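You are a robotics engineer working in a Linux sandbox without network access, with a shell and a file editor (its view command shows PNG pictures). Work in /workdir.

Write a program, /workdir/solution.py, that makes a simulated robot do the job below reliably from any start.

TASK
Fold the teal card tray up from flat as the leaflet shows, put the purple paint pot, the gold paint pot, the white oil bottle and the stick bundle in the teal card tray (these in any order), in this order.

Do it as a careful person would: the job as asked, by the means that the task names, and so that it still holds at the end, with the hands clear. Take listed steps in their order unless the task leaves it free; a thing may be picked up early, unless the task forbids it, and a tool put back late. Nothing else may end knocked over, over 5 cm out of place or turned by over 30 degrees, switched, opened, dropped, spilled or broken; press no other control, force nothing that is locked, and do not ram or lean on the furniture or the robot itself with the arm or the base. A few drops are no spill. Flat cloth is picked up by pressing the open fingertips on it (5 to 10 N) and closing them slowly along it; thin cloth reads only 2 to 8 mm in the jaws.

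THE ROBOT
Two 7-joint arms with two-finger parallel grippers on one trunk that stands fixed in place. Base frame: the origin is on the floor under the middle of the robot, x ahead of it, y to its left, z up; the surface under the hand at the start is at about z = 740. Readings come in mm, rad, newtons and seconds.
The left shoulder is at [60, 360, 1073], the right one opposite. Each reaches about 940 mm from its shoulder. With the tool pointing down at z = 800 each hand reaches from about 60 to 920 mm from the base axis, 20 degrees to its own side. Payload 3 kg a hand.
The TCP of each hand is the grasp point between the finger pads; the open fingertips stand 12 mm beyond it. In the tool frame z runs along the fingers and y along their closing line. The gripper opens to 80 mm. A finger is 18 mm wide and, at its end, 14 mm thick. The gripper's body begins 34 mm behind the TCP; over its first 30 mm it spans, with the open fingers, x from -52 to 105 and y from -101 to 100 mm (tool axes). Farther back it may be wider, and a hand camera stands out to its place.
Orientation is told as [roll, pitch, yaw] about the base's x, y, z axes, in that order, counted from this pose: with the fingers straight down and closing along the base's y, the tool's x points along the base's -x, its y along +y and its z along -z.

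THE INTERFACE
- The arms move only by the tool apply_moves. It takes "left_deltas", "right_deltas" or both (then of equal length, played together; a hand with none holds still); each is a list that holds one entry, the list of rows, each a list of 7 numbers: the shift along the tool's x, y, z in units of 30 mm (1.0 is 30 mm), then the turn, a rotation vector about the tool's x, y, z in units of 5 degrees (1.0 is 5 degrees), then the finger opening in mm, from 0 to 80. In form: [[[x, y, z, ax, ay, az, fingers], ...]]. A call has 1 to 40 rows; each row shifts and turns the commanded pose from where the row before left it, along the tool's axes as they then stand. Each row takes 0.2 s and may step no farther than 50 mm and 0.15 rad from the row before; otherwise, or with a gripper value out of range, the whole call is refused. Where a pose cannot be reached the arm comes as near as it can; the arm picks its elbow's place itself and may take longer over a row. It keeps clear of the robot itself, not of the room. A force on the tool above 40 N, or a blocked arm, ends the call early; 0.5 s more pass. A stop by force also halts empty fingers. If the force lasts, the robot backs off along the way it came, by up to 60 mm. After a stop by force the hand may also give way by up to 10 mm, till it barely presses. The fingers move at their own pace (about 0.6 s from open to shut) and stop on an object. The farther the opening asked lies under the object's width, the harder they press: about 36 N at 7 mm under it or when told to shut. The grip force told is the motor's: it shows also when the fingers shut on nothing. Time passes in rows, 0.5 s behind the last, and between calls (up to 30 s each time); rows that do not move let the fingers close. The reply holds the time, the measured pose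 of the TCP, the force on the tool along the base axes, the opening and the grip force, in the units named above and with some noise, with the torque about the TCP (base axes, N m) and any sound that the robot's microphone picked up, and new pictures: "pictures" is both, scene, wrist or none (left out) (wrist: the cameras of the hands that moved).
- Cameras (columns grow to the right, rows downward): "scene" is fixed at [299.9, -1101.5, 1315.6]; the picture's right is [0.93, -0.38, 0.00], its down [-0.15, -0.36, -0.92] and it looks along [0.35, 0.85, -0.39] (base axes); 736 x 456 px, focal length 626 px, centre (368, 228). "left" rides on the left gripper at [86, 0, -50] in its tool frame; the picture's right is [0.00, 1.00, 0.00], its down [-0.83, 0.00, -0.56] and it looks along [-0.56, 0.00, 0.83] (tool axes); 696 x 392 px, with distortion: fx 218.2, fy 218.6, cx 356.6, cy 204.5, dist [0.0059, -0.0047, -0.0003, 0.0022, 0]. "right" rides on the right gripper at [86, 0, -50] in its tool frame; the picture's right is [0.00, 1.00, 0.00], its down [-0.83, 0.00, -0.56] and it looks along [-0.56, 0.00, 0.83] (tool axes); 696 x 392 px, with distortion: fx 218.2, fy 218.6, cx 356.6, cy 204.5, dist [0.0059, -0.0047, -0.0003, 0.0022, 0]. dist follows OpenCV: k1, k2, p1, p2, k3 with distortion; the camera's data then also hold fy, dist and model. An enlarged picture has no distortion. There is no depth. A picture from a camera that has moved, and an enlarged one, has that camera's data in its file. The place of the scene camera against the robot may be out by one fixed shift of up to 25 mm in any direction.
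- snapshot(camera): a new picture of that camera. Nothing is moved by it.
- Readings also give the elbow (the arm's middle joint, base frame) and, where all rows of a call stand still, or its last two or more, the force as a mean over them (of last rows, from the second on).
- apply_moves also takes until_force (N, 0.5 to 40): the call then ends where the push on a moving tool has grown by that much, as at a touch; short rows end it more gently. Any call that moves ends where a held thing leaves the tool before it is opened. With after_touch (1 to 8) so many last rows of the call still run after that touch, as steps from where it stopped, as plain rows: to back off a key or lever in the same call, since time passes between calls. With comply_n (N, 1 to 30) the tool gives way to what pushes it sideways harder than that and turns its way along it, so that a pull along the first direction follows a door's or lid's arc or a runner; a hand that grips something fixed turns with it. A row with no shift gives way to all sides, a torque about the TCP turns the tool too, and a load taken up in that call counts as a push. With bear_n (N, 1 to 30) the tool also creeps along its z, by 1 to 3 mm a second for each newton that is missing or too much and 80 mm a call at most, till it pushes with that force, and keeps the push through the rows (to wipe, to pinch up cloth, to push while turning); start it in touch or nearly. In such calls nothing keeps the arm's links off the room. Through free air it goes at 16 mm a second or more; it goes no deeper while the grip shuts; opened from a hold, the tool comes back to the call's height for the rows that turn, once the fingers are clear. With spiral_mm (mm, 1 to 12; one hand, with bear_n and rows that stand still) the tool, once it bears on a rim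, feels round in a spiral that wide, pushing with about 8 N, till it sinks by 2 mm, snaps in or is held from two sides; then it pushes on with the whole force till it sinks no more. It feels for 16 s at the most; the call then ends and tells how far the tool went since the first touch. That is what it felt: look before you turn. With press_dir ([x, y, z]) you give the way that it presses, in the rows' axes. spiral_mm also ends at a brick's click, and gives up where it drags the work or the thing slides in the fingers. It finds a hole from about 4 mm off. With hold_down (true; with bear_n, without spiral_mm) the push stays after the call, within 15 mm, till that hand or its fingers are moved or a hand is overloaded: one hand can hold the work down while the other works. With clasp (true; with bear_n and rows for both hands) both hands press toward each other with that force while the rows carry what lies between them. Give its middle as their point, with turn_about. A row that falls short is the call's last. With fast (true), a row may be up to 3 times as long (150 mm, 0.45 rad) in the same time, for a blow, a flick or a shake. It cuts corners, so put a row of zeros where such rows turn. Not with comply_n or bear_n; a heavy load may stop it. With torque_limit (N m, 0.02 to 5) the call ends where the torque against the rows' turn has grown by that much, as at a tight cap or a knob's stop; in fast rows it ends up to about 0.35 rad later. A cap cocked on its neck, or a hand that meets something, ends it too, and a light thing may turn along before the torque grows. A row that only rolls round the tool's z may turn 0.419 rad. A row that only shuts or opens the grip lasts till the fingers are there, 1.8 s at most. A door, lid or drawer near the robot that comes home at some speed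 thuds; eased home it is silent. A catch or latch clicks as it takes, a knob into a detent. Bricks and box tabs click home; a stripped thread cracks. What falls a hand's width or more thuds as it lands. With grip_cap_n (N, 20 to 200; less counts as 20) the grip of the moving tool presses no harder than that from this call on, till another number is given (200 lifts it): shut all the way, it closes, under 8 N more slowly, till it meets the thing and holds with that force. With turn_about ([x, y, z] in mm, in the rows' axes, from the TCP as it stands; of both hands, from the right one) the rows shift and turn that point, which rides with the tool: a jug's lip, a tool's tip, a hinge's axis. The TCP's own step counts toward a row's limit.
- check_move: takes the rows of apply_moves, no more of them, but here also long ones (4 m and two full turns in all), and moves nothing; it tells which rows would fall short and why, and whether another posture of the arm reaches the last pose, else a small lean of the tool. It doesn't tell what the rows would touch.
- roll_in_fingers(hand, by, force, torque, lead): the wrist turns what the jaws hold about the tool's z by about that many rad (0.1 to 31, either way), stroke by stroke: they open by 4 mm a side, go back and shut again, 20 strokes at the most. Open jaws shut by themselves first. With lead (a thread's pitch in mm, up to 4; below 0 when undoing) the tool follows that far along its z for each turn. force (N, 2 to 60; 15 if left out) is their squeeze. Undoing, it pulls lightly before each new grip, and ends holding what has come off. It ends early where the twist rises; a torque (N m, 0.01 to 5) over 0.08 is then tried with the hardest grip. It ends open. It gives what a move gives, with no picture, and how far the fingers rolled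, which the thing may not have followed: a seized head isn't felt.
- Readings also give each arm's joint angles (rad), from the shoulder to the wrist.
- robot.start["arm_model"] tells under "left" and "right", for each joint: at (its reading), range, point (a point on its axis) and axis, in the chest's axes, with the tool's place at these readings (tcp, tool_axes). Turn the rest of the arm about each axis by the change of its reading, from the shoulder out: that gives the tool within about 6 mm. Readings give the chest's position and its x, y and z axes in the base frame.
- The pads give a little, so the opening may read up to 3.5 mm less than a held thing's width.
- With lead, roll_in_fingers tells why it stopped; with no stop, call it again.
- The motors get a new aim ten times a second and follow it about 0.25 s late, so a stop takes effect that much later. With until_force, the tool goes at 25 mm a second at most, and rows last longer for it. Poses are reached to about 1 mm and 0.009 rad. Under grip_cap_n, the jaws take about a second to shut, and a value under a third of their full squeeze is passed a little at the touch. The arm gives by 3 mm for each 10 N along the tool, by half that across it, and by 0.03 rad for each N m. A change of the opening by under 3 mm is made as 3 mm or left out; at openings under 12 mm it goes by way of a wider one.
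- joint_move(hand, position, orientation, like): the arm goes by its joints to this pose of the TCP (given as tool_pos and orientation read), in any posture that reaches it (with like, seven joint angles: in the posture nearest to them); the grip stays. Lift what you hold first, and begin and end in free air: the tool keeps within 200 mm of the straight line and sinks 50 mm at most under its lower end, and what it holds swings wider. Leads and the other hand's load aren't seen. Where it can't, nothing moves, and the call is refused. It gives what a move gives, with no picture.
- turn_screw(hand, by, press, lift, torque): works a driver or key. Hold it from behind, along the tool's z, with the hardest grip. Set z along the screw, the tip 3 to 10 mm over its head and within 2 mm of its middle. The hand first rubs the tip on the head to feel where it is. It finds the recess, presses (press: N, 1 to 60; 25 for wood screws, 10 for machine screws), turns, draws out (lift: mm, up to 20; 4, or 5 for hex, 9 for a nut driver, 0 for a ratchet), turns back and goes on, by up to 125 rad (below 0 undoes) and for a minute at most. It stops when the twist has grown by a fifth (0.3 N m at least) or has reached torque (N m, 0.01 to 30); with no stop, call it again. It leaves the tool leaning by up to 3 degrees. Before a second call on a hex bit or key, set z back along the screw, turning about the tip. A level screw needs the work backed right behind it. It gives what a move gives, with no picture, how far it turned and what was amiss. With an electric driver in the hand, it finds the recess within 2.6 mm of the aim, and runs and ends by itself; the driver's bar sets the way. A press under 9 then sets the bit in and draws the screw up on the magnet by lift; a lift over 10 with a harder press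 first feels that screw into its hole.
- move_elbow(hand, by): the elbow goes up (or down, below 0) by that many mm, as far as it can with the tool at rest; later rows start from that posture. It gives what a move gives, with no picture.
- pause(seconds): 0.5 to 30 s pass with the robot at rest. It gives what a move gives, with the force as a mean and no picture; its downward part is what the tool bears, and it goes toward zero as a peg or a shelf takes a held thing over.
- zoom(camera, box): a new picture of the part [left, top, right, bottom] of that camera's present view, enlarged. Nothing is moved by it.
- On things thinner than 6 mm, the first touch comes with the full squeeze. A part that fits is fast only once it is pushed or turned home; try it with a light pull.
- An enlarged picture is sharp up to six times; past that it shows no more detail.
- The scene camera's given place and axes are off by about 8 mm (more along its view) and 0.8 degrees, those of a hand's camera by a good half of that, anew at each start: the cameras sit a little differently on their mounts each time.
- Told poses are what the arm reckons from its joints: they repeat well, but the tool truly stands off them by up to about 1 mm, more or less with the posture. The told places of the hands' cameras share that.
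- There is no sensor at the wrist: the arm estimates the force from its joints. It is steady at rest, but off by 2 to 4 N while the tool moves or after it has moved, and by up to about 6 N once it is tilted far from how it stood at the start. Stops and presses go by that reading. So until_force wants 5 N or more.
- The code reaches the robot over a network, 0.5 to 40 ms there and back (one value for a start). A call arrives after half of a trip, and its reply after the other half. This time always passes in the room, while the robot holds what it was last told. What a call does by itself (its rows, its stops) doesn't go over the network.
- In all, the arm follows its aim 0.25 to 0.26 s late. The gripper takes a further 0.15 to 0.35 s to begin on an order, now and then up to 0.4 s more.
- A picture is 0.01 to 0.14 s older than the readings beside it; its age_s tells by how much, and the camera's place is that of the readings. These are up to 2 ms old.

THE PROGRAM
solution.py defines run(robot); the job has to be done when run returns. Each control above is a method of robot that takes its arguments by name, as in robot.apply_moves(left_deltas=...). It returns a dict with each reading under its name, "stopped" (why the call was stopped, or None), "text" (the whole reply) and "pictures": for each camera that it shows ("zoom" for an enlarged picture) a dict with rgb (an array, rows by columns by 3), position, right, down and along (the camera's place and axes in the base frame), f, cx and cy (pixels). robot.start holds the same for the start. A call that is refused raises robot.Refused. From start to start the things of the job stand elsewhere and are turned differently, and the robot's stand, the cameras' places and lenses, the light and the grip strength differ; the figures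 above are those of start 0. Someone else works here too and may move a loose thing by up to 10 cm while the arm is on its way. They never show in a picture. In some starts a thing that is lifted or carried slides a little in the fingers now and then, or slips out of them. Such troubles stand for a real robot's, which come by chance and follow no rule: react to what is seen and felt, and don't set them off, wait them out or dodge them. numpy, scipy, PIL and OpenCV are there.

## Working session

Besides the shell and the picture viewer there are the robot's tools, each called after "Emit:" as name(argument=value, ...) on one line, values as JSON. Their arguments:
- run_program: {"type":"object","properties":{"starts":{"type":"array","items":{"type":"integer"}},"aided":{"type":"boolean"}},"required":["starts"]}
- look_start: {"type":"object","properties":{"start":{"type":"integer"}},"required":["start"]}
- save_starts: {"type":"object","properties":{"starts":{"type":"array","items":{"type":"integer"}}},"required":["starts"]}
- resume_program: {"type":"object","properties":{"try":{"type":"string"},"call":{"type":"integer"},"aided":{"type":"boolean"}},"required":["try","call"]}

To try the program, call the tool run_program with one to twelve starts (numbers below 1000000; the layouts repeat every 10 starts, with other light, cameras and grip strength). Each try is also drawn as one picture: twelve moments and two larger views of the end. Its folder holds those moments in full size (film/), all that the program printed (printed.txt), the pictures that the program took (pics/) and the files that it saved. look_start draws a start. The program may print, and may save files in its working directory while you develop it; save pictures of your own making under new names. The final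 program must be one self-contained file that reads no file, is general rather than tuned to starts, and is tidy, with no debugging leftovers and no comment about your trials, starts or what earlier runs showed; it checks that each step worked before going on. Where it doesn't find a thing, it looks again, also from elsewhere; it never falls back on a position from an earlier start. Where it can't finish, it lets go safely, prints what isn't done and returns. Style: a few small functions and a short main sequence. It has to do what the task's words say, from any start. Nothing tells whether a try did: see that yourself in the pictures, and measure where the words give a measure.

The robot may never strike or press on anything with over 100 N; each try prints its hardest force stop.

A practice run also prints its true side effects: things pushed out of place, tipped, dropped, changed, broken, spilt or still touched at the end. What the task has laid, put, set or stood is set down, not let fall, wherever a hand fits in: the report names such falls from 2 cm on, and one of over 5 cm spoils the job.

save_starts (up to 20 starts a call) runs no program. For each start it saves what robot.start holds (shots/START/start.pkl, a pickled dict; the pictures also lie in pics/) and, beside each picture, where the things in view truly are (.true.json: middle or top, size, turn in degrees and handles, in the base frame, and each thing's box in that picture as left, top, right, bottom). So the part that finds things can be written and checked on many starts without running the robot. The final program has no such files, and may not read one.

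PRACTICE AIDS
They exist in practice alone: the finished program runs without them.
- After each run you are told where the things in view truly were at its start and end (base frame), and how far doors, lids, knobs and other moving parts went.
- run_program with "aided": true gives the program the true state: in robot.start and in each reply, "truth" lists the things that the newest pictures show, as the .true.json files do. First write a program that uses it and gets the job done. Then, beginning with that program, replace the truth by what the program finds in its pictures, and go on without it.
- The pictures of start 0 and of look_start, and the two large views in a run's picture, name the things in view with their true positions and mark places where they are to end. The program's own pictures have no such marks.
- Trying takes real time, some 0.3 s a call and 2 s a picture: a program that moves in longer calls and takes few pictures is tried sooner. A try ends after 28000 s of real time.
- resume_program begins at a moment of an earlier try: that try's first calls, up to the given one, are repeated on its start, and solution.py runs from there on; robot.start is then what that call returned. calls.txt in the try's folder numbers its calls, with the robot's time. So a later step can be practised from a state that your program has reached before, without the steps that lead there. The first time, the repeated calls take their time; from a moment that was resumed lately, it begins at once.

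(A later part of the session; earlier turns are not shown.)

Emit:
run_program(starts=[7], aided=true)

```text
start 7: the program ran to its end; ended at 706 s after 279 calls; force stops 0; side effects: none; picture: runs/026_start7/film.png
truly, at the start (base frame, mm): teal card tray middle [718.0, -61.0, 741.0], turned -93.0 degrees; purple paint pot middle [702.0, 305.0, 771.0], turned -99.0 degrees; teal card tray inside top [722.0, -61.0, 743.0], turned -93.0 degrees; gold paint pot middle [811.0, 288.0, 771.0], turned -99.0 degrees; white oil bottle middle [686.0, -358.0, 781.0], turned -81.0 degrees; stick bundle middle [819.0, -336.0, 759.0], turned 9.0 degrees; teal card tray left inner wall middle [728.0, 123.0, 741.0], turned to 0.0 degrees (shut 90.0, open 0.0); teal card tray left front ear middle [638.0, 65.0, 741.0], turned to 0.0 degrees (shut 90.0, open 0.0); pot board middle [752.0, 297.0, 744.0], turned -99.0 degrees; teal card tray left wall top middle [726.0, 93.0, 741.0], turned to 0.0 degrees (shut 90.0, open 0.0); teal card tray left outer wall middle [724.0, 64.0, 741.0], turned to 0.0 degrees (shut 90.0, open 0.0); teal card tray right front ear middle [624.0, -178.0, 741.0], turned to 0.0 degrees (shut 90.0, open 0.0); teal card tray left back ear middle [811.0, 56.0, 741.0], turned to 0.0 degrees (shut 90.0, open 0.0); teal card tray right inner wall middle [707.0, -245.0, 741.0], turned to 0.0 degrees (shut 90.0, open 0.0); teal card tray right wall top middle [709.0, -216.0, 741.0], turned to 0.0 degrees (shut 90.0, open 0.0); teal card tray front wall middle [629.0, -56.0, 741.0], turned to 0.0 degrees (shut 90.0, open 0.0)
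truly, at the end (base frame, mm): teal card tray middle [646.0, -23.0, 741.0], turned 90.0 degrees; purple paint pot middle [702.0, 305.0, 771.0], turned -99.0 degrees; teal card tray inside top [642.0, -23.0, 743.0], turned 90.0 degrees; gold paint pot middle [811.0, 288.0, 771.0], turned -99.0 degrees; white oil bottle middle [686.0, -358.0, 781.0], turned -81.0 degrees; stick bundle middle [819.0, -336.0, 759.0], turned 9.0 degrees; teal card tray left wall top middle [647.0, -118.0, 795.0], turned to 86.2 degrees (shut 90.0, open 0.0); teal card tray right wall top middle [646.0, 72.0, 795.0], turned to 85.0 degrees (shut 90.0, open 0.0); teal card tray left outer wall middle [647.0, -121.0, 768.0], turned to 89.5 degrees (shut 90.0, open 0.0); teal card tray left inner wall middle [647.0, -114.0, 769.0], turned to 93.0 degrees (shut 90.0, open 0.0); teal card tray right outer wall middle [646.0, 76.0, 768.0], turned to 89.5 degrees (shut 90.0, open 0.0); teal card tray right inner wall middle [646.0, 69.0, 769.0], turned to 94.2 degrees (shut 90.0, open 0.0); teal card tray back wall middle [585.0, -23.0, 768.0], turned to 90.3 degrees (shut 90.0, open 0.0); teal card tray front wall middle [708.0, -23.0, 768.0], turned to 90.2 degrees (shut 90.0, open 0.0); pot board middle [752.0, 297.0, 744.0], turned -99.0 degrees; sundries board middle [770.0, -344.0, 744.0], turned -81.0 degrees
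truly, parts that move: teal card tray left inner wall turns from 90 (shut) to 0 (open) degrees: 0 at the start, 0 to 110.6 on the way, 93 at the end; teal card tray left front ear turns from 90 (shut) to 0 (open) degrees: 0 at the start, -9.4 to 158.7 on the way, 89.5 at the end; teal card tray left wall top turns from 90 (shut) to 0 (open) degrees: 0 at the start, 0 to 99.5 on the way, 86.2 at the end; teal card tray left outer wall turns from 90 (shut) to 0 (open) degrees: 0 at the start, 0 to 90.6 on the way, 89.5 at the end; teal card tray right front ear turns from 90 (shut) to 0 (open) degrees: 0 at the start, -9.4 to 154.1 on the way, 89.5 at the end; teal card tray left back ear turns from 90 (shut) to 0 (open) degrees: 0 at the start, -9.3 to 154.3 on the way, 89.5 at the end; teal card tray right inner wall turns from 90 (shut) to 0 (open) degrees: 0 at the start, 0 to 110.7 on the way, 94.2 at the end; teal card tray right wall top turns from 90 (shut) to 0 (open) degrees: 0 at the start, 0 to 98.7 on the way, 85 at the end
0 0
   t454  heard: click, click
t474 [587.1 -23.1   0.1] 87 92 93 93 97 92 -4 94 8 91 fit 0.006 err [ 2.1 -0.1  0.1]  true 88 90 91 90 94 90 1 90 0 179
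t530 [587.4 -22.2  -0.1] 87 93 93 93 97 92 -4 92 9 180 fit 0.006 err [ 1.4 -0.2 -0.1]  true 88 90 91 90 94 90 1 90 0 179
t575 [585.8 -22.3  -0.5] 90 92 93 93 96 92 45 92 8 180 fit 0.007 err [ 1.8  0.7 -0.5]  true 90 90 91 90 94 90 47 90 0 179
   t606  heard: click, click
t627 [586.6 -22.4  -0.1] 90 93 93 93 96 92 94 92 99 180 fit 0.005 err [ 2.6  0.6 -0.1]  true 90 90 90 90 90 90 90 90 179 179
t682 [586.7 -22.3  -0.2] 89 93 93 93 96 92 92 92 180 179 fit 0.006 err [ 2.7  0.7 -0.2]  true 90 90 90 90 90 90 90 90 179 179
t706 [647.8 -22.6   0.2] 90 93 93 93 96 92 93 93 180 179 fit 0.005 err [1.8 0.4 0.2]  true 90 90 90 90 90 90 90 90 179 179
```

```bash
cd /workdir/dev; ls; ls src; cat src/1_head.py src/2_tray.py src/3_see.py
```

```text
dbg.py
e1.py
e10.py
e11.py
e12.py
e13.py
e2.py
e3.py
e4.py
e5.py
e6.py
e7.py
e8.py
e9.py
k1.py
kin.py
lib.py
mk
mk2
mont
pr
src
st.py
t0.py
t1.py
t2.py
t3.py
t4.py
t5.py
1_head.py
2_tray.py
3_see.py
4_items.py
5_arms.py
6_job.py
8_run.py
"""Fold the roll-end card tray up from its flat blank, then load it.

The blank is slid to the table's edge so that a finger can get under its flaps. One hand
holds it while the other over-bends each crease, as card springs back. After every step a
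model of the tray is fitted to the hand cameras' pictures to tell where it is and how far
each crease is folded. Lengths are in mm and angles in degrees.
"""
import contextlib
import itertools
from dataclasses import dataclass
from typing import Callable

import cv2
import numpy as np
from scipy.spatial.transform import Rotation

TABLE = 740.0
X, Y, UP = np.eye(3)
SIDE = {"left": 1, "right": -1}
OTHER = {"left": "right", "right": "left"}
NEAR, FAR = -1, 1

# The blank: half sizes between creases, then the panels' lengths.
CARD, HALF_WIDTH, HALF_LENGTH, EAR_CREASE = 3.0, 61.5, 98.0, 94.5
WALL, OUTER, TOP, INNER = 50.5, 53.0, 7.0, 49.0
EAR = [(2, 0), (48.5, 0), (46.5, 31), (33, 55.5), (6, 55.5), (2, 51.5)]


class Trouble(Exception):
    """A step went wrong; it may be tried again after a new look."""


class GiveUp(Exception):
    """A step could not be done."""


def rot(axis, degrees):
    return Rotation.from_rotvec(axis * degrees, degrees=True).as_matrix()


def heading(degrees):
    return np.array([np.cos(np.radians(degrees)), np.sin(np.radians(degrees))])


# ---------------------------------------------------------------- the tray

class Tray:
    """Place and crease angles of the tray. Its axes run across (away from the robot), along
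    (to the left) and up. Creases are named (kind, across side, along side)."""

    CREASES = ([("wall", a, 0) for a in (-1, 1)]
               + [("ear", a, s) for a in (-1, 1) for s in (-1, 1)]
               + [(kind, 0, s) for kind in ("end", "roll") for s in (-1, 1)])

    def __init__(self, centre, yaw, angles=None):
        self.centre, self.yaw = np.array(centre[:2], float), yaw
        self.angles = dict.fromkeys(self.CREASES, 0.0) | (angles or {})
        self.axes = rot(UP, yaw)

    def at(self, across, along, up):
        return np.r_[self.centre, TABLE] + self.axes @ [across, along, up]

    def local(self, point):
        return (point - self.at(0, 0, 0)) @ self.axes

    def moved(self, centre, yaw):
        return Tray(centre, yaw, self.angles)

    def folded(self, angles):
        return Tray(self.centre, self.yaw, self.angles | angles)

    def reversed(self):
        return Tray(self.centre, self.yaw, {(k, -a, -s): v for (k, a, s), v in self.angles.items()})

    def numbers(self):
        return np.r_[self.centre, self.yaw, [self.angles[c] for c in self.CREASES]]

    @classmethod
    def of(cls, numbers):
        return cls(numbers[:2], numbers[2], dict(zip(cls.CREASES, numbers[3:])))

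    def panels(self):
        """(origin, two axes, outline, bare top edges) of every panel, in the tray's axes."""
        def box(length, half, far_half):
            return [(0, -half), (length, -far_half), (length, far_half), (0, half)]

        middle = CARD / 2 * UP
        yield middle - HALF_WIDTH * X, X, Y, box(2 * HALF_WIDTH, HALF_LENGTH, HALF_LENGTH), []
        for a in (-1, 1):
            cos, sin = heading(self.angles["wall", a, 0])
            crease, rise, inward = middle + a * HALF_WIDTH * X, a * cos * X + sin * UP, cos * UP - a * sin * X
            yield crease, rise, Y, box(WALL, EAR_CREASE, EAR_CREASE), [1] if sin > 0.7 else []
            for s in (-1, 1):
                bare = sin > 0.7 and self.angles["roll", 0, s] < 60
                out = heading(self.angles["ear", a, s]) @ [s * Y, inward]
                yield crease + s * EAR_CREASE * Y, rise, out, EAR, [1, 2] if bare else []
        for s in (-1, 1):
            crease, angle = middle + s * HALF_LENGTH * Y, self.angles["end", 0, s]
            for length, *halves in ((OUTER, 61.5, 61.5), (TOP, 61.5, 57.5), (INNER, 57.5, 54.5)):
                out = heading(angle) @ [s * Y, UP]
                yield crease, out, X, box(length, *halves), []
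                crease, angle = crease + length * out, angle + self.angles["roll", 0, s] / 2

    def surfaces(self):
        """The teal faces and the bare cut edges that show from above, as polygons."""
        faces, edges, base = [], [], self.at(0, 0, 0)
        for origin, u, v, outline, bare in self.panels():
            sheet, lift = origin + np.array(outline) @ [u, v], CARD / 2 * np.cross(u, v)
            front, back = (base + (sheet + d) @ self.axes.T for d in (lift, -lift))
            faces += [front, back]
            edges += [np.array([front[i], front[i + 1], back[i + 1], back[i]]) for i in bare]
        return faces, edges


# ---------------------------------------------------------------- seeing

class View:
    """A hand camera's picture. `mount` corrects the camera's told place: a shift and a turn."""

    CLEAR_ROWS = 275  # the fingers fill the rows below

    def __init__(self, picture, mount):
        self.picture, self.mount = picture, mount
        rgb = picture["rgb"][:self.CLEAR_ROWS].astype(np.float32)
        light, spread = rgb.mean(2), np.ptp(rgb, axis=2)
        grey = rgb[(spread < 0.3 * light) & (light >= np.percentile(light, 60))]
        self.white = np.median(grey, 0) if len(grey) else np.full(3, 160.0)
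        self.rgb = (rgb / self.white).astype(np.float32)

    def camera(self):
        axes = np.array([self.picture[k] for k in ("right", "down", "along")])
        turn = Rotation.from_rotvec(self.mount[3:], degrees=True).as_matrix()
        return self.picture["position"] + self.mount[:3] @ axes, turn @ axes

    def project(self, points):
        p, (eye, axes) = self.picture, self.camera()
        local = (points - eye) @ axes.T
        x, y = (np.clip(local[..., i] / np.maximum(local[..., 2], 1), -2.2, 2.2) for i in (0, 1))
        k1, k2, p1, p2, k3 = p.get("dist", np.zeros(5))
        r = np.minimum(x * x + y * y, 3.6)
        x, y = x * k + 2 * p1 * x * y + p2 * (r + 2 * x * x), y * k + p1 * (r + 2 * y * y) + 2 * p2 * x * y
        return np.stack([x * p["f"] + p["cx"], y * p.get("fy", p["f"]) + p["cy"]], -1) - 0.5

    def plan(self, image, xs, ys, z):
        """The image as a map of the level z, with rows xs and columns ys; NaN where unseen."""
        grid = np.stack(np.broadcast_arrays(xs[:, None], ys[None, :], z), -1)
        return cv2.remap(image, self.project(grid).astype(np.float32), None, cv2.INTER_LINEAR,
                         borderValue=[np.nan] * 3)

    def tealness(self):
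        cyan = self.rgb[..., 1:].mean(2)
        return (cyan - self.rgb[..., 0]) / (cyan + 0.06)


def largest_patch(mask):
    _, labels, stats, _ = cv2.connectedComponentsWithStats(mask.astype(np.uint8))
    return labels == 1 + np.argmax(stats[1:, cv2.CC_STAT_AREA]) if len(stats) > 1 else mask


class Silhouette:
    """The card as one view shows it, to be compared with drawings of the model."""

    FINE = 3

    def __init__(self, view):
        self.view, teal = view, view.tealness()
        rough = cv2.GaussianBlur(teal, None, 1.5) > 0.22
        patch = largest_patch(cv2.morphologyEx(rough.astype(np.uint8), cv2.MORPH_CLOSE, np.ones((5, 5))))
        if patch.sum() < 2000:
            raise Trouble("the tray is not in sight")
        soft = np.clip(teal / np.percentile(teal[patch], 35) * 1.3 - 0.2, 0, 1)
        soft *= cv2.dilate(patch.astype(np.uint8), np.ones((7, 7)))
        x, y, w, h = cv2.boundingRect(patch.astype(np.uint8))
        self.corner = np.maximum([x - 40, y - 40], 0)
        self.seen = soft[self.corner[1]:y + h + 40, self.corner[0]:x + w + 40].astype(np.float32)
        self.patch = patch

    def draw(self, surfaces):
        height, width = self.seen.shape
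        canvas = np.zeros((height * self.FINE, width * self.FINE), np.uint8)
        for polygons, shade in zip(surfaces, (255, 0)):
            if polygons:
                pixels = (self.view.project(np.vstack(polygons)) - self.corner + 0.5) * self.FINE - 0.5
                for outline in np.split(np.int32(np.round(pixels * 16)), np.cumsum([len(p) for p in polygons])[:-1]):
                    cv2.fillConvexPoly(canvas, outline, shade, shift=4)
        return cv2.resize(canvas, (width, height), interpolation=cv2.INTER_AREA) / np.float32(255)

    def mismatch(self, surfaces, blur):
        thin = int(blur)
        return cv2.GaussianBlur(self.draw(surfaces) - self.seen, None, blur)[::thin, ::thin].ravel() * thin

    def centre(self):
        xs, ys = np.arange(400.0, 1000, 4), np.arange(-560.0, 560, 4)
        rows, columns = np.nonzero(self.view.plan(self.patch.astype(np.float32), xs, ys, TABLE + 10) > 0.5)
        if not len(rows):
            raise Trouble("the tray is not on the table")
        return np.array([xs[rows].mean(), ys[columns].mean()])


def mismatch(shapes, tray, blur):
    surfaces = tray.surfaces()
    return np.concatenate([shape.mismatch(surfaces, blur) for shape in shapes])


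def misfit(shapes, tray):
    """The share of the card's picture that the model does not explain."""
    return np.sum(mismatch(shapes, tray, 2) ** 2) / sum(shape.seen.sum() for shape in shapes)


def solve(residual, guess, step, spread, rounds):
    """Gauss-Newton. Each unknown is drawn to its guess within its spread; no spread fixes it."""
    x, free = guess.copy(), np.flatnonzero(spread)
    pull = 2 / spread[free] ** 2
    for _ in range(rounds):
        slopes = np.array([(residual(x + d) - residual(x - d)) / (2 * step[i])
                           for i, d in zip(free, np.diag(step)[free])])
        change = np.linalg.solve(slopes @ slopes.T + np.diag(pull), slopes @ residual(x) + pull * (x - guess)[free])
        x[free] -= change
        if np.all(abs(change) < 0.15 * step[free]):
            break
    return x


def refine(shapes, tray, blur, crease_spread):
    step, spread = np.r_[1, 1, 0.4, [2] * 10] * blur / 2, np.r_[99, 99, 99, [crease_spread] * 10]
    return Tray.of(solve(lambda x: mismatch(shapes, Tray.of(x), blur), tray.numbers(), step, spread, 8))


def fit_tray(shapes, expected, doubtful=()):
    """Fit the model to the silhouettes, trying every angle of the creases in doubt."""
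    def best(trays, blur):
        return min(trays, key=lambda tray: np.sum(mismatch(shapes, tray, blur) ** 2))

    def variants(tray, spacing):
        ranges = [np.arange(0, 181 if c[0] == "roll" else 111, spacing * len(doubtful) ** 2) for c in doubtful]
        return [tray.folded(dict(zip(doubtful, angles))) for angles in itertools.product(*ranges)]

    centre = np.mean([shape.centre() for shape in shapes], 0)
    turned = [expected.moved(centre, yaw) for yaw in range(-90, 90, 10)]
    tray = refine(shapes, best([expected] + turned, 8), 8, 0)
    for blur, spacing in ((4, 8), (2, 4)):
        other = best(variants(tray, spacing), blur)
        tray = best([refine(shapes, tray, blur, 0), refine(shapes, other, blur, 0)], blur)
    tray = refine(shapes, tray, 1.2, 4)
    if misfit(shapes, tray) > 0.03:
        raise Trouble("the card does not look like the tray")
    return tray


def fit_mounts(shapes, tray, mounts):
    """Correct both cameras' mounts in place from several views of the flat blank."""
    def residual(x):
        mounts[:] = x[3:].reshape(mounts.shape)
        return mismatch(shapes, tray.moved(x[:2], x[2]), blur)

    x = np.r_[tray.centre, tray.yaw, np.zeros(12)]
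    step, spread = np.r_[1, 1, 0.4, ([1] * 3 + [0.25] * 3) * 2], np.r_[99, 99, 99, ([4] * 3 + [0.5] * 3) * 2]
    for blur in (5, 1.5):
        x = solve(residual, x, step * blur / 2, spread, 8)
    residual(x)
    return tray.moved(x[:2], x[2])


def table_edge(views, tray):
    """The x of the table's near edge as a line in y: where the bright top first ends."""
    xs, ys, found = np.arange(tray.centre[0], 400, -1), np.arange(-400.0, 401, 10), []
    for view in views:
        plan = view.plan(view.rgb, xs, ys, TABLE)
        light = cv2.blur(plan.mean(2), (1, 3))
        drop = np.nan_to_num((light[:-6] - light[6:]) / (light[:-6] + 0.05))
        plain = np.ptp(plan, axis=2)[:-6] < 0.2 * light[:-6]
        top = cv2.erode((plain & (light[:-6] > 0.45)).astype(np.uint8), np.ones((9, 1)), anchor=(0, 8))
        for column, y in enumerate(ys):
            for row in np.flatnonzero(top[:, column] * drop[:, column] > 0.25)[:1]:
                found.append((y, xs[row + np.argmax(drop[row:row + 5, column]) + 3]))
    if len(found) < 25:
        raise Trouble("the table's edge is not in sight")
    y, x = np.array(found).T
    lines = [np.polyfit(y[[i, j]], x[[i, j]], 1) for i in range(0, len(y), 3) for j in range(0, i, 3) if abs(y[i] - y[j]) > 150]
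    on_line = max((abs(np.polyval(line, y) - x) < 3 for line in lines if abs(line[0]) < 0.3), key=np.sum)
    return np.polyfit(y[on_line], x[on_line], 1)


def free_lane(views, tray, edge):
    """The y midway between whatever stands left and right of the blank near the table's edge."""
    xs, ys = np.arange(edge + 15, edge + 230, 3), np.arange(-480.0, 481, 3)
    taken = np.zeros(len(ys), bool)
    for view in views:
        red, _, blue = np.moveaxis(view.plan(view.rgb, xs, ys, TABLE + 9), 2, 0)
        warm = (red - blue > 0.25 * red).astype(np.uint8)
        taken |= cv2.morphologyEx(warm, cv2.MORPH_OPEN, np.ones((5, 4))).any(0)
    left = min(ys[taken & (ys > tray.centre[1] + 100)], default=300)
    right = max(ys[taken & (ys < tray.centre[1] - 100)], default=-300)
    return np.clip((left + right) / 2, -70, 70)
```

```bash
cd /workdir/dev; cat src/4_items.py src/5_arms.py
```

```text
# ---------------------------------------------------------------- the things to put in

@dataclass
class Item:
    name: str
    colour: Callable  # marks the pixels of the item's coloured mark
    radius: float     # of a disc that the mark covers
    mark: float       # height of the mark over the item's foot
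    width: float
    grip: float       # height of the TCP over the item's foot
    place: tuple      # in the tray: across, along
    across: bool      # whether the jaws close across the tray there
    long: bool = False


def purple(r, g, b):
    return (b > 1.45 * g) & (r > 1.1 * g) & (b > 1.1 * r) & (b > 0.2)


def gold(r, g, b):
    return (b < 0.33 * r) & (g > 0.55 * r) & (r > 0.6)


def magenta(r, g, b):
    return (r > 1.7 * g) & (b > 1.2 * g) & (r > b) & (r > 0.25)


def black(r, g, b):
    return (np.maximum(g, b) < 0.3) & (r < 0.3) & (r > 0.65 * g)


ITEMS = [Item("stick bundle", magenta, 8, 20, 18, 22, (17, 0), True, long=True),
         Item("purple paint pot", purple, 14, 44, 46, 36, (-29, -45), False),
         Item("gold paint pot", gold, 14, 44, 46, 36, (-29, 45), False),
         Item("white oil bottle", black, 7, 52, 32, 35, (-15, 0), True)]


def spot_mark(view, item, xs, ys, foot):
    """The middle of the item's mark and its direction on the level of the mark, or None."""
    plan = view.plan(view.rgb, xs, ys, foot + item.mark)
    mask = item.colour(*np.moveaxis(plan, 2, 0)).astype(np.float32)
    span = np.hypot(*np.mgrid[-24:25, -24:25])
    disc, ring = span <= item.radius, (span > item.radius + 3) & (span <= item.radius + 7)
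    score = cv2.filter2D(mask, -1, disc / disc.sum() - 0.5 * ring / ring.sum())
    peak = np.unravel_index(np.argmax(score), score.shape)
    if score[peak] < 0.55:
        return None
    reach = np.hypot(*np.meshgrid(xs - xs[peak[0]], ys - ys[peak[1]], indexing="ij"))
    rows, columns = np.nonzero(largest_patch(mask * (reach < (45 if item.long else item.radius + 5 + 6 * (item.radius < 10))) > 0))
    points = np.column_stack([xs[rows], ys[columns]])
    axis = np.linalg.eigh(np.cov(points.T))[1][:, 1]
    return np.r_[points.mean(0), foot + item.mark], np.degrees(np.arctan(axis[1] / (axis[0] or 1e-9)))


def crossing(eyes, points):
    """Where the sight lines from the eyes through the points meet, and by how much they miss."""
    lines = [(p - e) / np.linalg.norm(p - e) for e, p in zip(eyes, points)]
    off = [np.eye(3) - np.outer(line, line) for line in lines]
    point = np.linalg.solve(sum(off), sum(m @ e for m, e in zip(off, eyes)))
    return point, max(np.linalg.norm(m @ (point - e)) for m, e in zip(off, eyes))


# ---------------------------------------------------------------- moving

DOWN = np.diag([-1.0, 1, -1])
FINGERTIP = np.array([[i * x, j * 14, z] for i in (-1, 1) for j in (-1, 1) for x, z in ((5, 12), (7.8, 10.8), (9, 8))])
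ALONG, ACROSS = 0, -90  # twists of the hand: jaws closing along the tray, or across it with the camera outward


def tool(hand, yaw, twist, lean=0, pitch=0):
    """Tool axes over a tray turned by yaw. The hand leans to its own side and pitches forward."""
    s = SIDE[hand]
    return rot(UP, yaw) @ rot(Y, -pitch) @ rot(X, -s * lean) @ rot(UP, s * twist) @ DOWN


def touching(point, axes, push):
    """The TCP at which the shut fingertips, pushing that way, just touch the point."""
    corners = FINGERTIP @ axes.T
    depth = corners @ push
    lead = np.average(corners, 0, np.exp((depth - depth.max()) / 1.5))
    return point - lead - push * (depth.max() - lead @ push)


def tilt_and_twist(hand, axes):
    """Tool axes as three numbers in which a straight line keeps within the wrist's range."""
    tilt = Rotation.align_vectors([axes[:, 2]], [-UP])[0]
    flat, s = tilt.inv().as_matrix() @ axes @ DOWN, SIDE[hand]
    return np.r_[tilt.as_rotvec()[:2], s * ((s * np.arctan2(flat[1, 0], flat[0, 0]) + 4.1) % (2 * np.pi) - 4.1)]


def axes_of(numbers):
    return (Rotation.from_rotvec([*numbers[:2], 0]) * Rotation.from_rotvec(numbers[2] * UP)).as_matrix() @ DOWN


class Arm:
    """One arm, moved through waypoints (TCP, tool axes, opening); None keeps what is."""

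    def __init__(self, robot, hand):
        self.robot, self.hand, self.side, self.reply = robot, hand, SIDE[hand], robot.start
        self.opening, self.clicks = 80.0, 0
        self.settle()

    def read(self, name):
        return np.array(self.reply[f"{self.hand}_{name}"])

    def settle(self):
        self.position = self.read("tool_pos")
        self.axes = Rotation.from_euler("xyz", self.read("orientation")).as_matrix() @ DOWN

    def rows_to(self, step, position=None, axes=None, opening=None):
        shift = np.zeros(3) if position is None else position - self.position
        first, last = (tilt_and_twist(self.hand, m) for m in (self.axes, self.axes if axes is None else axes))
        count = max(1, int(np.ceil(max(np.linalg.norm(shift) / step, np.linalg.norm(last - first) / min(0.12, step / 60)))))
        self.opening = self.opening if opening is None else float(opening)
        for row in range(1, count + 1):
            following = axes_of(first + (last - first) * row / count)
            turn = Rotation.from_matrix(self.axes.T @ following).as_rotvec(degrees=True)
            yield [*(self.axes.T @ shift / count / 30).tolist(), *(turn / 5).tolist(), self.opening]
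            self.position, self.axes = self.position + shift / count, following

    def move(self, *waypoints, step=30, still=0, **options):
        """Returns whether an until_force touch ended the move; any other stop is Trouble."""
        rows = [row for waypoint in waypoints for row in self.rows_to(step, *waypoint)]
        rows += [[0.0] * 6 + [self.opening]] * still
        for first in range(0, len(rows), 40):
            self.reply = self.robot.apply_moves(**{f"{self.hand}_deltas": [rows[first:first + 40]]}, **options)
            self.clicks += sum(line.count("click") for line in self.reply["text"].splitlines() if "heard" in line)
            stopped, short = self.reply["stopped"], "out of reach" in self.reply["text"]
            if stopped or short:
                self.settle()
                if "until_force" in options and not short and "force" in stopped:
                    return True
                raise Trouble(f"the {self.hand} hand stopped: {stopped or 'out of reach'}")
        return False

    def shift(self, offset, **options):
        return self.move((self.position + offset,), **options)

    def jaws(self, opening):
        self.move((None, None, opening), still=4)
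        return float(self.read("width"))

    def rise(self, height):
        if self.position[2] < TABLE + height:
            self.move((np.r_[self.position[:2], TABLE + height],))

    def come_down(self, position, axes, opening, last=45):
        """Travel clear of everything, then feel the last stretch down."""
        self.rise(140)
        self.move((np.r_[position[:2], max(TABLE + 140, position[2] + last)], axes, opening), (position + last * UP,))
        if self.move((position,), step=5, still=1, until_force=10):
            raise Trouble(f"the {self.hand} hand met something on its way down")

    def withdraw(self):
        """Leave whatever the fingers hold or push."""
        self.jaws(min(80, float(self.read("width")) + 12))
        self.shift(-50 * self.axes[:, 2], step=10)
        self.rise(140)
```

```bash
cd /workdir/dev; cat src/6_job.py src/8_run.py; cat dbg.py mk2 pr mont
```

```text
# ---------------------------------------------------------------- the workbench

class Bench:
    """The two arms and what they know of the table."""

    def __init__(self, robot):
        self.robot = robot
        self.arms = {hand: Arm(robot, hand) for hand in SIDE}
        self.mounts = np.zeros((2, 6))
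        self.tray = Tray([720, 0], 0)
        self.station = None  # where the tray is worked on, overhanging the table's edge

    def pair(self, s):
        """The arm on side s, and the other."""
        return (self.arms["left"], self.arms["right"])[::s]

    def view(self, arm):
        for _ in range(3):
            picture = self.robot.snapshot(camera=arm.hand)["pictures"][arm.hand]
            if 50 < np.percentile(picture["rgb"].mean(2), 75) < 245:
                break
        return View(picture, self.mounts[list(SIDE).index(arm.hand)])

    def stand_by(self, arm, back=40, height=215):
        arm.rise(140)
        spot = np.r_[np.clip(self.tray.centre, [540, -120], [790, 120]), TABLE] + [-back, arm.side * 185, height]
        arm.move((spot, tool(arm.hand, 0, ALONG, 15), 80), still=1)

    def survey(self, *doubtful):
        """Clear the hands away and find the tray, from other places too if need be."""
        for back, height in ((40, 215), (70, 300), (-20, 330)):
            for arm in sorted(self.arms.values(), key=lambda arm: -arm.position[2]):
                self.stand_by(arm, back, height)
            self.views = [self.view(arm) for arm in self.arms.values()]
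            try:
                self.tray = fit_tray([Silhouette(view) for view in self.views], self.tray, doubtful)
                return self.tray
            except Trouble as trouble:
                print(f"{trouble}; looking again")
        raise GiveUp("the tray cannot be made out")

    def attempt(self, what, done, act, doubtful=(), tries=4):
        """Act and look again until the tray shows that the step is done."""
        for count in range(tries):
            if done():
                return
            try:
                act(count)
            except Trouble as trouble:
                print(f"{what}: {trouble}")
                self.let_go()
            self.survey(*doubtful)
        if not done():
            raise GiveUp(f"could not {what}")

    def let_go(self):
        for arm in sorted(self.arms.values(), key=lambda arm: abs(arm.read("gripper_force")) * (arm.read("width") > 1)):
            with contextlib.suppress(Trouble):
                if arm.position[2] < TABLE + 140:
                    arm.withdraw()

    def at(self, place, slack):
        return np.linalg.norm((self.tray.centre - place.centre) * [1, 0.4]) < slack and abs(self.tray.yaw - place.yaw) < slack / 2


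def get_bearings(bench):
    """Calibrate the hand cameras on the flat blank and choose the station at the table's edge."""
    for _ in range(3):
        bench.survey()
        views = list(bench.views)
        for arm in bench.arms.values():
            for twist, along in ((-90, 110), (-170, 90)):
                spot = np.r_[np.minimum(bench.tray.centre, [740, 99]), TABLE] + [0, arm.side * along, 260]
                arm.move((spot, tool(arm.hand, 0, twist)), still=1)
                views.append(bench.view(arm))
            bench.stand_by(arm)
        try:
            shapes = [Silhouette(view) for view in views]
            bench.tray = fit_mounts(shapes, Tray(bench.tray.centre, bench.tray.yaw), bench.mounts)
            if max(misfit([shape], bench.tray) for shape in shapes) > 0.02:
                raise Trouble("the views of the blank disagree")
            edge = table_edge(views, bench.tray)
        except Trouble as trouble:
            print(f"{trouble}; looking again")
            bench.mounts[:] = 0
            continue
        y = free_lane(views, bench.tray, edge[1])
        bench.station = Tray([np.polyval(edge, y) + 33, y], -np.degrees(np.arctan(edge[0])))
        return
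    raise GiveUp("the blank and the table's edge cannot be made out")


# ---------------------------------------------------------------- moving the tray

def drag_blank(bench):
    """Slide the flat blank to the station under the open fingertips; it lags, so aim a little past."""
    tray, goal = bench.tray, bench.station
    arm = bench.pair(1 if tray.centre[1] > 0 else -1)[0]
    make_room(bench, arm)
    past = np.clip(0.3 * (goal.centre - tray.centre), -6, 6)
    goal = Tray(goal.centre + past, goal.yaw + np.clip(0.3 * (goal.yaw - tray.yaw), -3, 3))
    arm.come_down(tray.at(0, 0, 21), tool(arm.hand, tray.yaw, ALONG), 80)
    arm.move((tray.at(0, 0, 10.5),), step=2, still=1)
    arm.move((goal.at(0, 0, 10.5), tool(arm.hand, goal.yaw, ALONG)), step=5, still=2)


def make_room(bench, arm):
    """Send the other arm out of this one's way."""
    other = bench.arms[OTHER[arm.hand]]
    other.rise(140)
    other.move((np.array([560, other.side * 380, TABLE + 230]), tool(other.hand, 0, ALONG)))


def grip_wall(arm, tray, a, along, twist=ACROSS, lean=0):
    """Pinch a raised long wall from above."""
    arm.come_down(tray.at(a * (HALF_WIDTH + 1), along, 30), tool(arm.hand, tray.yaw, twist, lean), 36)
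    if not 1.2 < arm.jaws(0) < 6:
        raise Trouble("the wall is not in the fingers")


def hold_wall(bench, arm, a, along, place):
    """Pinch a long wall, slide the tray to the place by it and keep it there."""
    grip_wall(arm, bench.tray, a, along)
    arm.move((place.at(a * HALF_WIDTH, along, 30), tool(arm.hand, place.yaw, ACROSS)), step=6, still=1)
    bench.tray = bench.tray.moved(place.centre, place.yaw)
    return bench.tray


def release(arm, opening=30):
    arm.jaws(opening)
    arm.rise(140)


def slide_tray(bench, place):
    arm = bench.pair(1 if bench.tray.centre[1] > 0 else -1)[0]
    make_room(bench, arm)
    hold_wall(bench, arm, max((FAR, NEAR), key=lambda a: bench.tray.angles["wall", a, 0] > 60), 0, place)
    release(arm)


def turn_round(bench):
    """Carry the blank by its raised wall, just clear of the table, through half a turn."""
    tray, station = bench.tray, bench.station
    arm = bench.pair(1 if tray.centre[1] > 0 else -1)[0]
    make_room(bench, arm)
    grip_wall(arm, tray, NEAR, 0, -ACROSS, 12)

    def carried(centre, yaw, lift):
        return Tray(centre, yaw).at(-HALF_WIDTH, 0, 30 + lift), tool(arm.hand, yaw, -ACROSS, 12, 0.7 * lift)

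    pivot, end = station.centre + [55, 0], station.yaw - arm.side * 180
    try:
        arm.move(carried(tray.centre, tray.yaw, 4), step=10)
        arm.move(*[carried(pivot, yaw, 17) for yaw in np.linspace(tray.yaw, end, 19)], step=12)
    finally:
        turned = np.degrees(tilt_and_twist(arm.hand, arm.axes)[2]) - arm.side * 90
        bench.tray = tray.reversed().moved(station.centre, station.yaw) if abs(turned) > 90 else tray
    arm.move(carried(station.centre, end, 8), carried(station.centre, end, 0), step=6, still=1)
    release(arm)


# ---------------------------------------------------------------- folding

DWELL = 10  # seconds for an over-bent crease to take its set


def push_wall(bench, deepest):
    """One hand pins the floor; a finger of the other sweeps the near wall up from below and over."""
    tray, start = bench.tray, bench.tray.angles["wall", NEAR, 0]
    pusher, holder = bench.pair(1 if tray.centre[1] > 0 else -1)

    def behind_wall(angle):
        cos, sin = heading(angle)
        axes, push = tool(pusher.hand, tray.yaw, ACROSS, 0, np.clip(100 - angle, 0, 70)), tray.axes @ [sin, 0, cos]
        point = tray.at(-HALF_WIDTH - 42 * cos, pusher.side * 80, CARD / 2 + 42 * sin)
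        return touching(point - CARD / 2 * push, axes, push), axes, 0

    first, axes, _ = behind_wall(start - 20)
    outside = first - 26 * tray.axes @ X
    pusher.move((np.r_[first[:2], TABLE + 190] + [0, pusher.side * 60, 0], tool(pusher.hand, tray.yaw, ACROSS, 0, 30), 0))
    holder.come_down(tray.at(12, holder.side * 85, 21), tool(holder.hand, tray.yaw, ALONG, 0, -6), 80)
    holder.shift(-14 * UP, step=2, still=1)
    pusher.move((outside + 60 * UP, axes), (outside,), (first,))
    bench.tray = tray.folded({("wall", NEAR, 0): 84})
    pusher.move(*map(behind_wall, np.linspace(start - 15, deepest, 34)), step=6, still=1)
    bench.robot.pause(seconds=DWELL)
    pusher.move(*map(behind_wall, np.linspace(deepest, 65, 9)), step=10)
    pusher.shift([-15, 0, 100])
    holder.rise(140)


def push_ear(bench, a, s, deepest):
    """One hand holds the wall; the shut fingers of the other sweep its ear into the tray."""
    (pusher, holder), start = bench.pair(s), bench.tray.angles["ear", a, s]
    tray = hold_wall(bench, holder, a, -s * 70, bench.station)

    def behind_ear(angle):
        cos, sin = heading(angle)
        out, back = np.array([-a * sin, s * cos]), np.array([a * cos, s * sin])
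        middle = [a * HALF_WIDTH, s * EAR_CREASE] + 33 * out + (14 * abs(cos) + 9 * abs(sin) + CARD / 2) * back
        return tray.at(*middle, 34), tool(pusher.hand, tray.yaw, ACROSS), 0

    pusher.come_down(*behind_ear(start - 25))
    bench.tray = tray.folded({("ear", a, s): 90})
    pusher.move(*map(behind_ear, np.linspace(start - 20, deepest, 18)), step=8, still=1)
    bench.robot.pause(seconds=DWELL)
    pusher.move(*map(behind_ear, np.linspace(deepest, 65, 9)), step=10)
    pusher.rise(140)
    release(holder)


def raise_end(bench, s):
    """A finger gets under the end flap where it overhangs the table's edge and sweeps it upright."""
    (pusher, holder), start = bench.pair(s), bench.tray.angles["end", 0, s]
    tray = hold_wall(bench, holder, NEAR, -s * 30, bench.station)
    axes = tool(pusher.hand, tray.yaw, ACROSS, 0, 70)

    def behind_flap(angle):
        cos, sin = heading(angle)
        push = tray.axes @ [0, -s * sin, cos]
        point = tray.at(0, s * (HALF_LENGTH + 40 * cos), CARD / 2 + 40 * sin)
        _, along, up = tray.local(touching(point - CARD / 2 * push, axes, push))
        return tray.at(-57, along, up), axes, 0

    first, front = behind_flap(start - 20)[0], -32 * tray.axes @ X
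    pusher.move((first + front + 190 * UP, tool(pusher.hand, tray.yaw, ACROSS, 0, 30), 0),
                (first + front + 60 * UP, axes), (first + front,))
    if pusher.move((first,), step=5, until_force=10):
        raise Trouble("the finger met something on its way under the flap")
    bench.tray = tray.folded({("end", 0, s): 45})
    pusher.move(*map(behind_flap, np.linspace(start - 15, 90, 22)), step=6, still=1)
    bench.robot.pause(seconds=DWELL / 2)
    pusher.move(*map(behind_flap, np.linspace(90, 20, 8)), step=10)
    pusher.shift(front)
    pusher.rise(140)
    release(holder)


def on_inner_wall(end, roll, reach):
    """(along, up) of the point on the inner wall's outer face that lies `reach` from its crease."""
    return ([HALF_LENGTH, CARD / 2] + OUTER * heading(end) + TOP * heading(end + roll / 2)
            + reach * heading(end + roll) + CARD / 2 * heading(end + roll - 90))


def roll_end(bench, s):
    """The open hand pushes the flap over the ears, straddles the end wall and pinches it shut."""
    worker, holder = bench.pair(s)
    end, roll = (bench.tray.angles[kind, 0, s] for kind in ("end", "roll"))
    tray = hold_wall(bench, holder, FAR, -s * 72, bench.station)
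    axes, level = tool(worker.hand, tray.yaw, ALONG), max(92, roll)

    def over(k):
        now = end + (88 - end) * k, roll + (level - roll) * k
        along, up = on_inner_wall(*now, 36) if sum(now) > 90 else on_inner_wall(*now, 47.5) - [0, 11.5]
        return tray.at(0, s * (along + 44), up + 12), axes, 60

    def down(k):
        inside, up = on_inner_wall(88 + 2 * k, level + (160 - level) * k, 26 + 12 * min(1, 2 * k))
        outside = HALF_LENGTH + CARD / 2 + 28 * (1 - k) ** 2 + 1.5
        return tray.at(0, s * (inside + outside) / 2, up + 12), axes, outside - inside

    clear = heading(max(end + roll, 90) - 90)
    worker.come_down(over(0)[0] + 14 * tray.axes @ [0, s * clear[0], clear[1]], axes, 60)
    bench.tray = tray.folded({("end", 0, s): 90, ("roll", 0, s): 180})
    worker.move(*map(over, np.linspace(0, 1, 24)), step=7)
    worker.move(*map(down, np.linspace(0, 1, 18)), step=3, still=2)
    seat_tabs(worker, tray, s)
    release(holder)


def seat_tabs(arm, tray, s):
    """Pinch the end wall, rock the inner wall down till its tabs click, then press them home."""
    def pinch(height, lean=0):
        return tray.at(0, s * EAR_CREASE, height), tool(arm.hand, tray.yaw, ALONG, lean), 0

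    arm.clicks = 0
    for _ in range(3):
        arm.move(pinch(34), step=1.5, still=5)
        if arm.read("width") < 12:
            break
        arm.jaws(24)
    for lean in (-11, -14, -14):
        if arm.clicks < 2 and arm.read("width") < 12:
            arm.move(pinch(29, lean), step=1.5, still=2)
            arm.move(pinch(31), step=2)
    arm.jaws(24)
    arm.rise(90)
    if arm.clicks:
        arm.move((tray.at(0, s * HALF_LENGTH, 76), None, 0), still=4)
        arm.move((tray.at(0, s * HALF_LENGTH, 59),), step=2, still=8)
    arm.rise(140)


def fold_tray(bench):
    def angle(*crease):
        return bench.tray.angles[crease]

    def fold_wall(count):
        if bench.at(bench.station, 8):
            push_wall(bench, 150)
        elif max(angle("wall", a, 0) for a in (NEAR, FAR)) > 60:
            slide_tray(bench, bench.station)
        else:
            drag_blank(bench)

    def close_end(s):
        (raise_end if angle("end", 0, s) < 25 else roll_end)(bench, s)

    near = [("wall", NEAR, 0)]
    bench.attempt("fold the first long wall up", lambda: angle("wall", NEAR, 0) > 72, fold_wall, near, 10)
    bench.attempt("turn the blank round", lambda: angle("wall", FAR, 0) > 60, lambda _: turn_round(bench), near + [("wall", FAR, 0)])
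    bench.attempt("fold the second long wall up", lambda: angle("wall", NEAR, 0) > 72, fold_wall, near, 6)
    for s, a in itertools.product((1, -1), (NEAR, FAR)):
        bench.attempt("fold an ear in", lambda: angle("ear", a, s) > 75,
                      lambda count: push_ear(bench, a, s, 146 + 4 * count), [("ear", a, s)])
    for s in (1, -1):
        bench.attempt("close an end wall", lambda: angle("end", 0, s) > 78 and angle("roll", 0, s) > 160,
                      lambda _: close_end(s), [("end", 0, s), ("roll", 0, s)], 6)
    inboard = Tray(bench.station.at(60, 0, 0), bench.station.yaw)
    bench.attempt("slide the tray onto the table", lambda: bench.at(inboard, 15), lambda _: slide_tray(bench, inboard))


def run(robot):
    bench = Bench(robot)
    try:
        get_bearings(bench)
        fold_tray(bench)
    except (GiveUp, Trouble, robot.Refused) as failure:
        print(f"Not done: {failure}")
        bench.let_go()


np.set_printoptions(precision=1,suppress=True,linewidth=200)
_run=run; TR={}
class _R:
    def __init__(s,r): s.r=r; s.start=r.start; s.Refused=r.Refused; s.t=0
    def __getattr__(s,n):
        def f(**k):
            r=getattr(s.r,n)(**k); s.t=r.get('t',s.t)
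            TR.update({t['name'].replace('teal card tray ',''):t for t in r.get('truth') or []})
            x=' | '.join(l for l in r['text'].split('\n') if 'heard' in l or 'out of reach' in l)
            if x or r.get('stopped'): print(f'   t{s.t:.0f}',str(r.get('stopped') or '')[:150],x[:200])
            return r
        return f
def _truth(b):
    t=TR.get('teal card tray')
    if not t: return ''
    T=Tray(t['centre'],t['yaw']%180-90); A={}
    for n,u in TR.items():
        if 'now' not in u: continue
        a,l,_=T.local(np.array(u['centre'])); a,l=int(np.sign(a)),int(np.sign(l))
        k=('ear',a,l) if 'ear' in n else ('end',0,l) if 'outer' in n else ('roll',0,l) if ('inner' in n or 'top' in n) else ('wall',a,0)
        A[k]=A.get(k,0)+u['now']
    return 'err %s  true %s'%(b.tray.numbers()[:3]-T.numbers()[:3],' '.join('%.0f'%A.get(c,-99) for c in Tray.CREASES))
_survey=Bench.survey
def survey(b,*d):
    TR.clear(); T=_survey(b,*d)
    print(f't{b.robot.t:.0f}',T.numbers()[:3],' '.join('%.0f'%v for v in T.numbers()[3:]),'fit %.3f'%misfit([Silhouette(v) for v in b.views],T),_truth(b)); return T
Bench.survey=survey
_gb=get_bearings
def get_bearings(b):
    _gb(b); print('cal',b.mounts.ravel(),'station',b.station.numbers()[:3],_truth(b))
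def run(robot):
    _run(_R(robot)); print('\n'*1700)
#!/bin/bash
cd /workdir/dev; cat src/*.py "$@" > ../solution.py; python3 -m py_compile ../solution.py
#!/bin/bash
d=$(ls -d /workdir/runs/* | sort -t/ -k4 -n | tail -1); [ -n "$1" ] && d=$(ls -d /workdir/runs/$1* | tail -1); grep -v "^$" $d/printed.txt | cut -c1-220
#!/usr/bin/env python3
# mont RUN [pattern] [cols] [scale] [from:to]
import sys,glob
from PIL import Image,ImageDraw
run=sorted(glob.glob(f'/workdir/runs/{sys.argv[1]}*'))[-1] if sys.argv[1]!='L' else sorted(glob.glob('/workdir/runs/*'),key=lambda s:int(s.split('/')[-1].split('_')[0]))[-1]
pat=sys.argv[2] if len(sys.argv)>2 else 'pics/*zoom.png'; cols=int(sys.argv[3]) if len(sys.argv)>3 else 2; sc=float(sys.argv[4]) if len(sys.argv)>4 else 1
fs=sorted(sum([glob.glob(run+'/'+p) for p in pat.split(',')],[]))
if len(sys.argv)>5:
    a=sys.argv[5]
    fs=eval(f'fs[{a}]') if ':' in a else [fs[int(i)] for i in a.split(',')]
ims=[Image.open(f).convert('RGB') for f in fs]; ims=[i.resize((int(i.width*sc),int(i.height*sc)),Image.LANCZOS) for i in ims]
w=max(i.width for i in ims); h=max(i.height for i in ims)
W=Image.new('RGB',(w*min(cols,len(ims)),h*((len(ims)+cols-1)//cols)))
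for k,i in enumerate(ims):
    ImageDraw.Draw(i).text((3,3),fs[k].split('/')[-1],fill=(255,255,0)); W.paste(i,((k%cols)*w,(k//cols)*h))
W.save('/workdir/pics/a.png'); print(run,len(fs))
```

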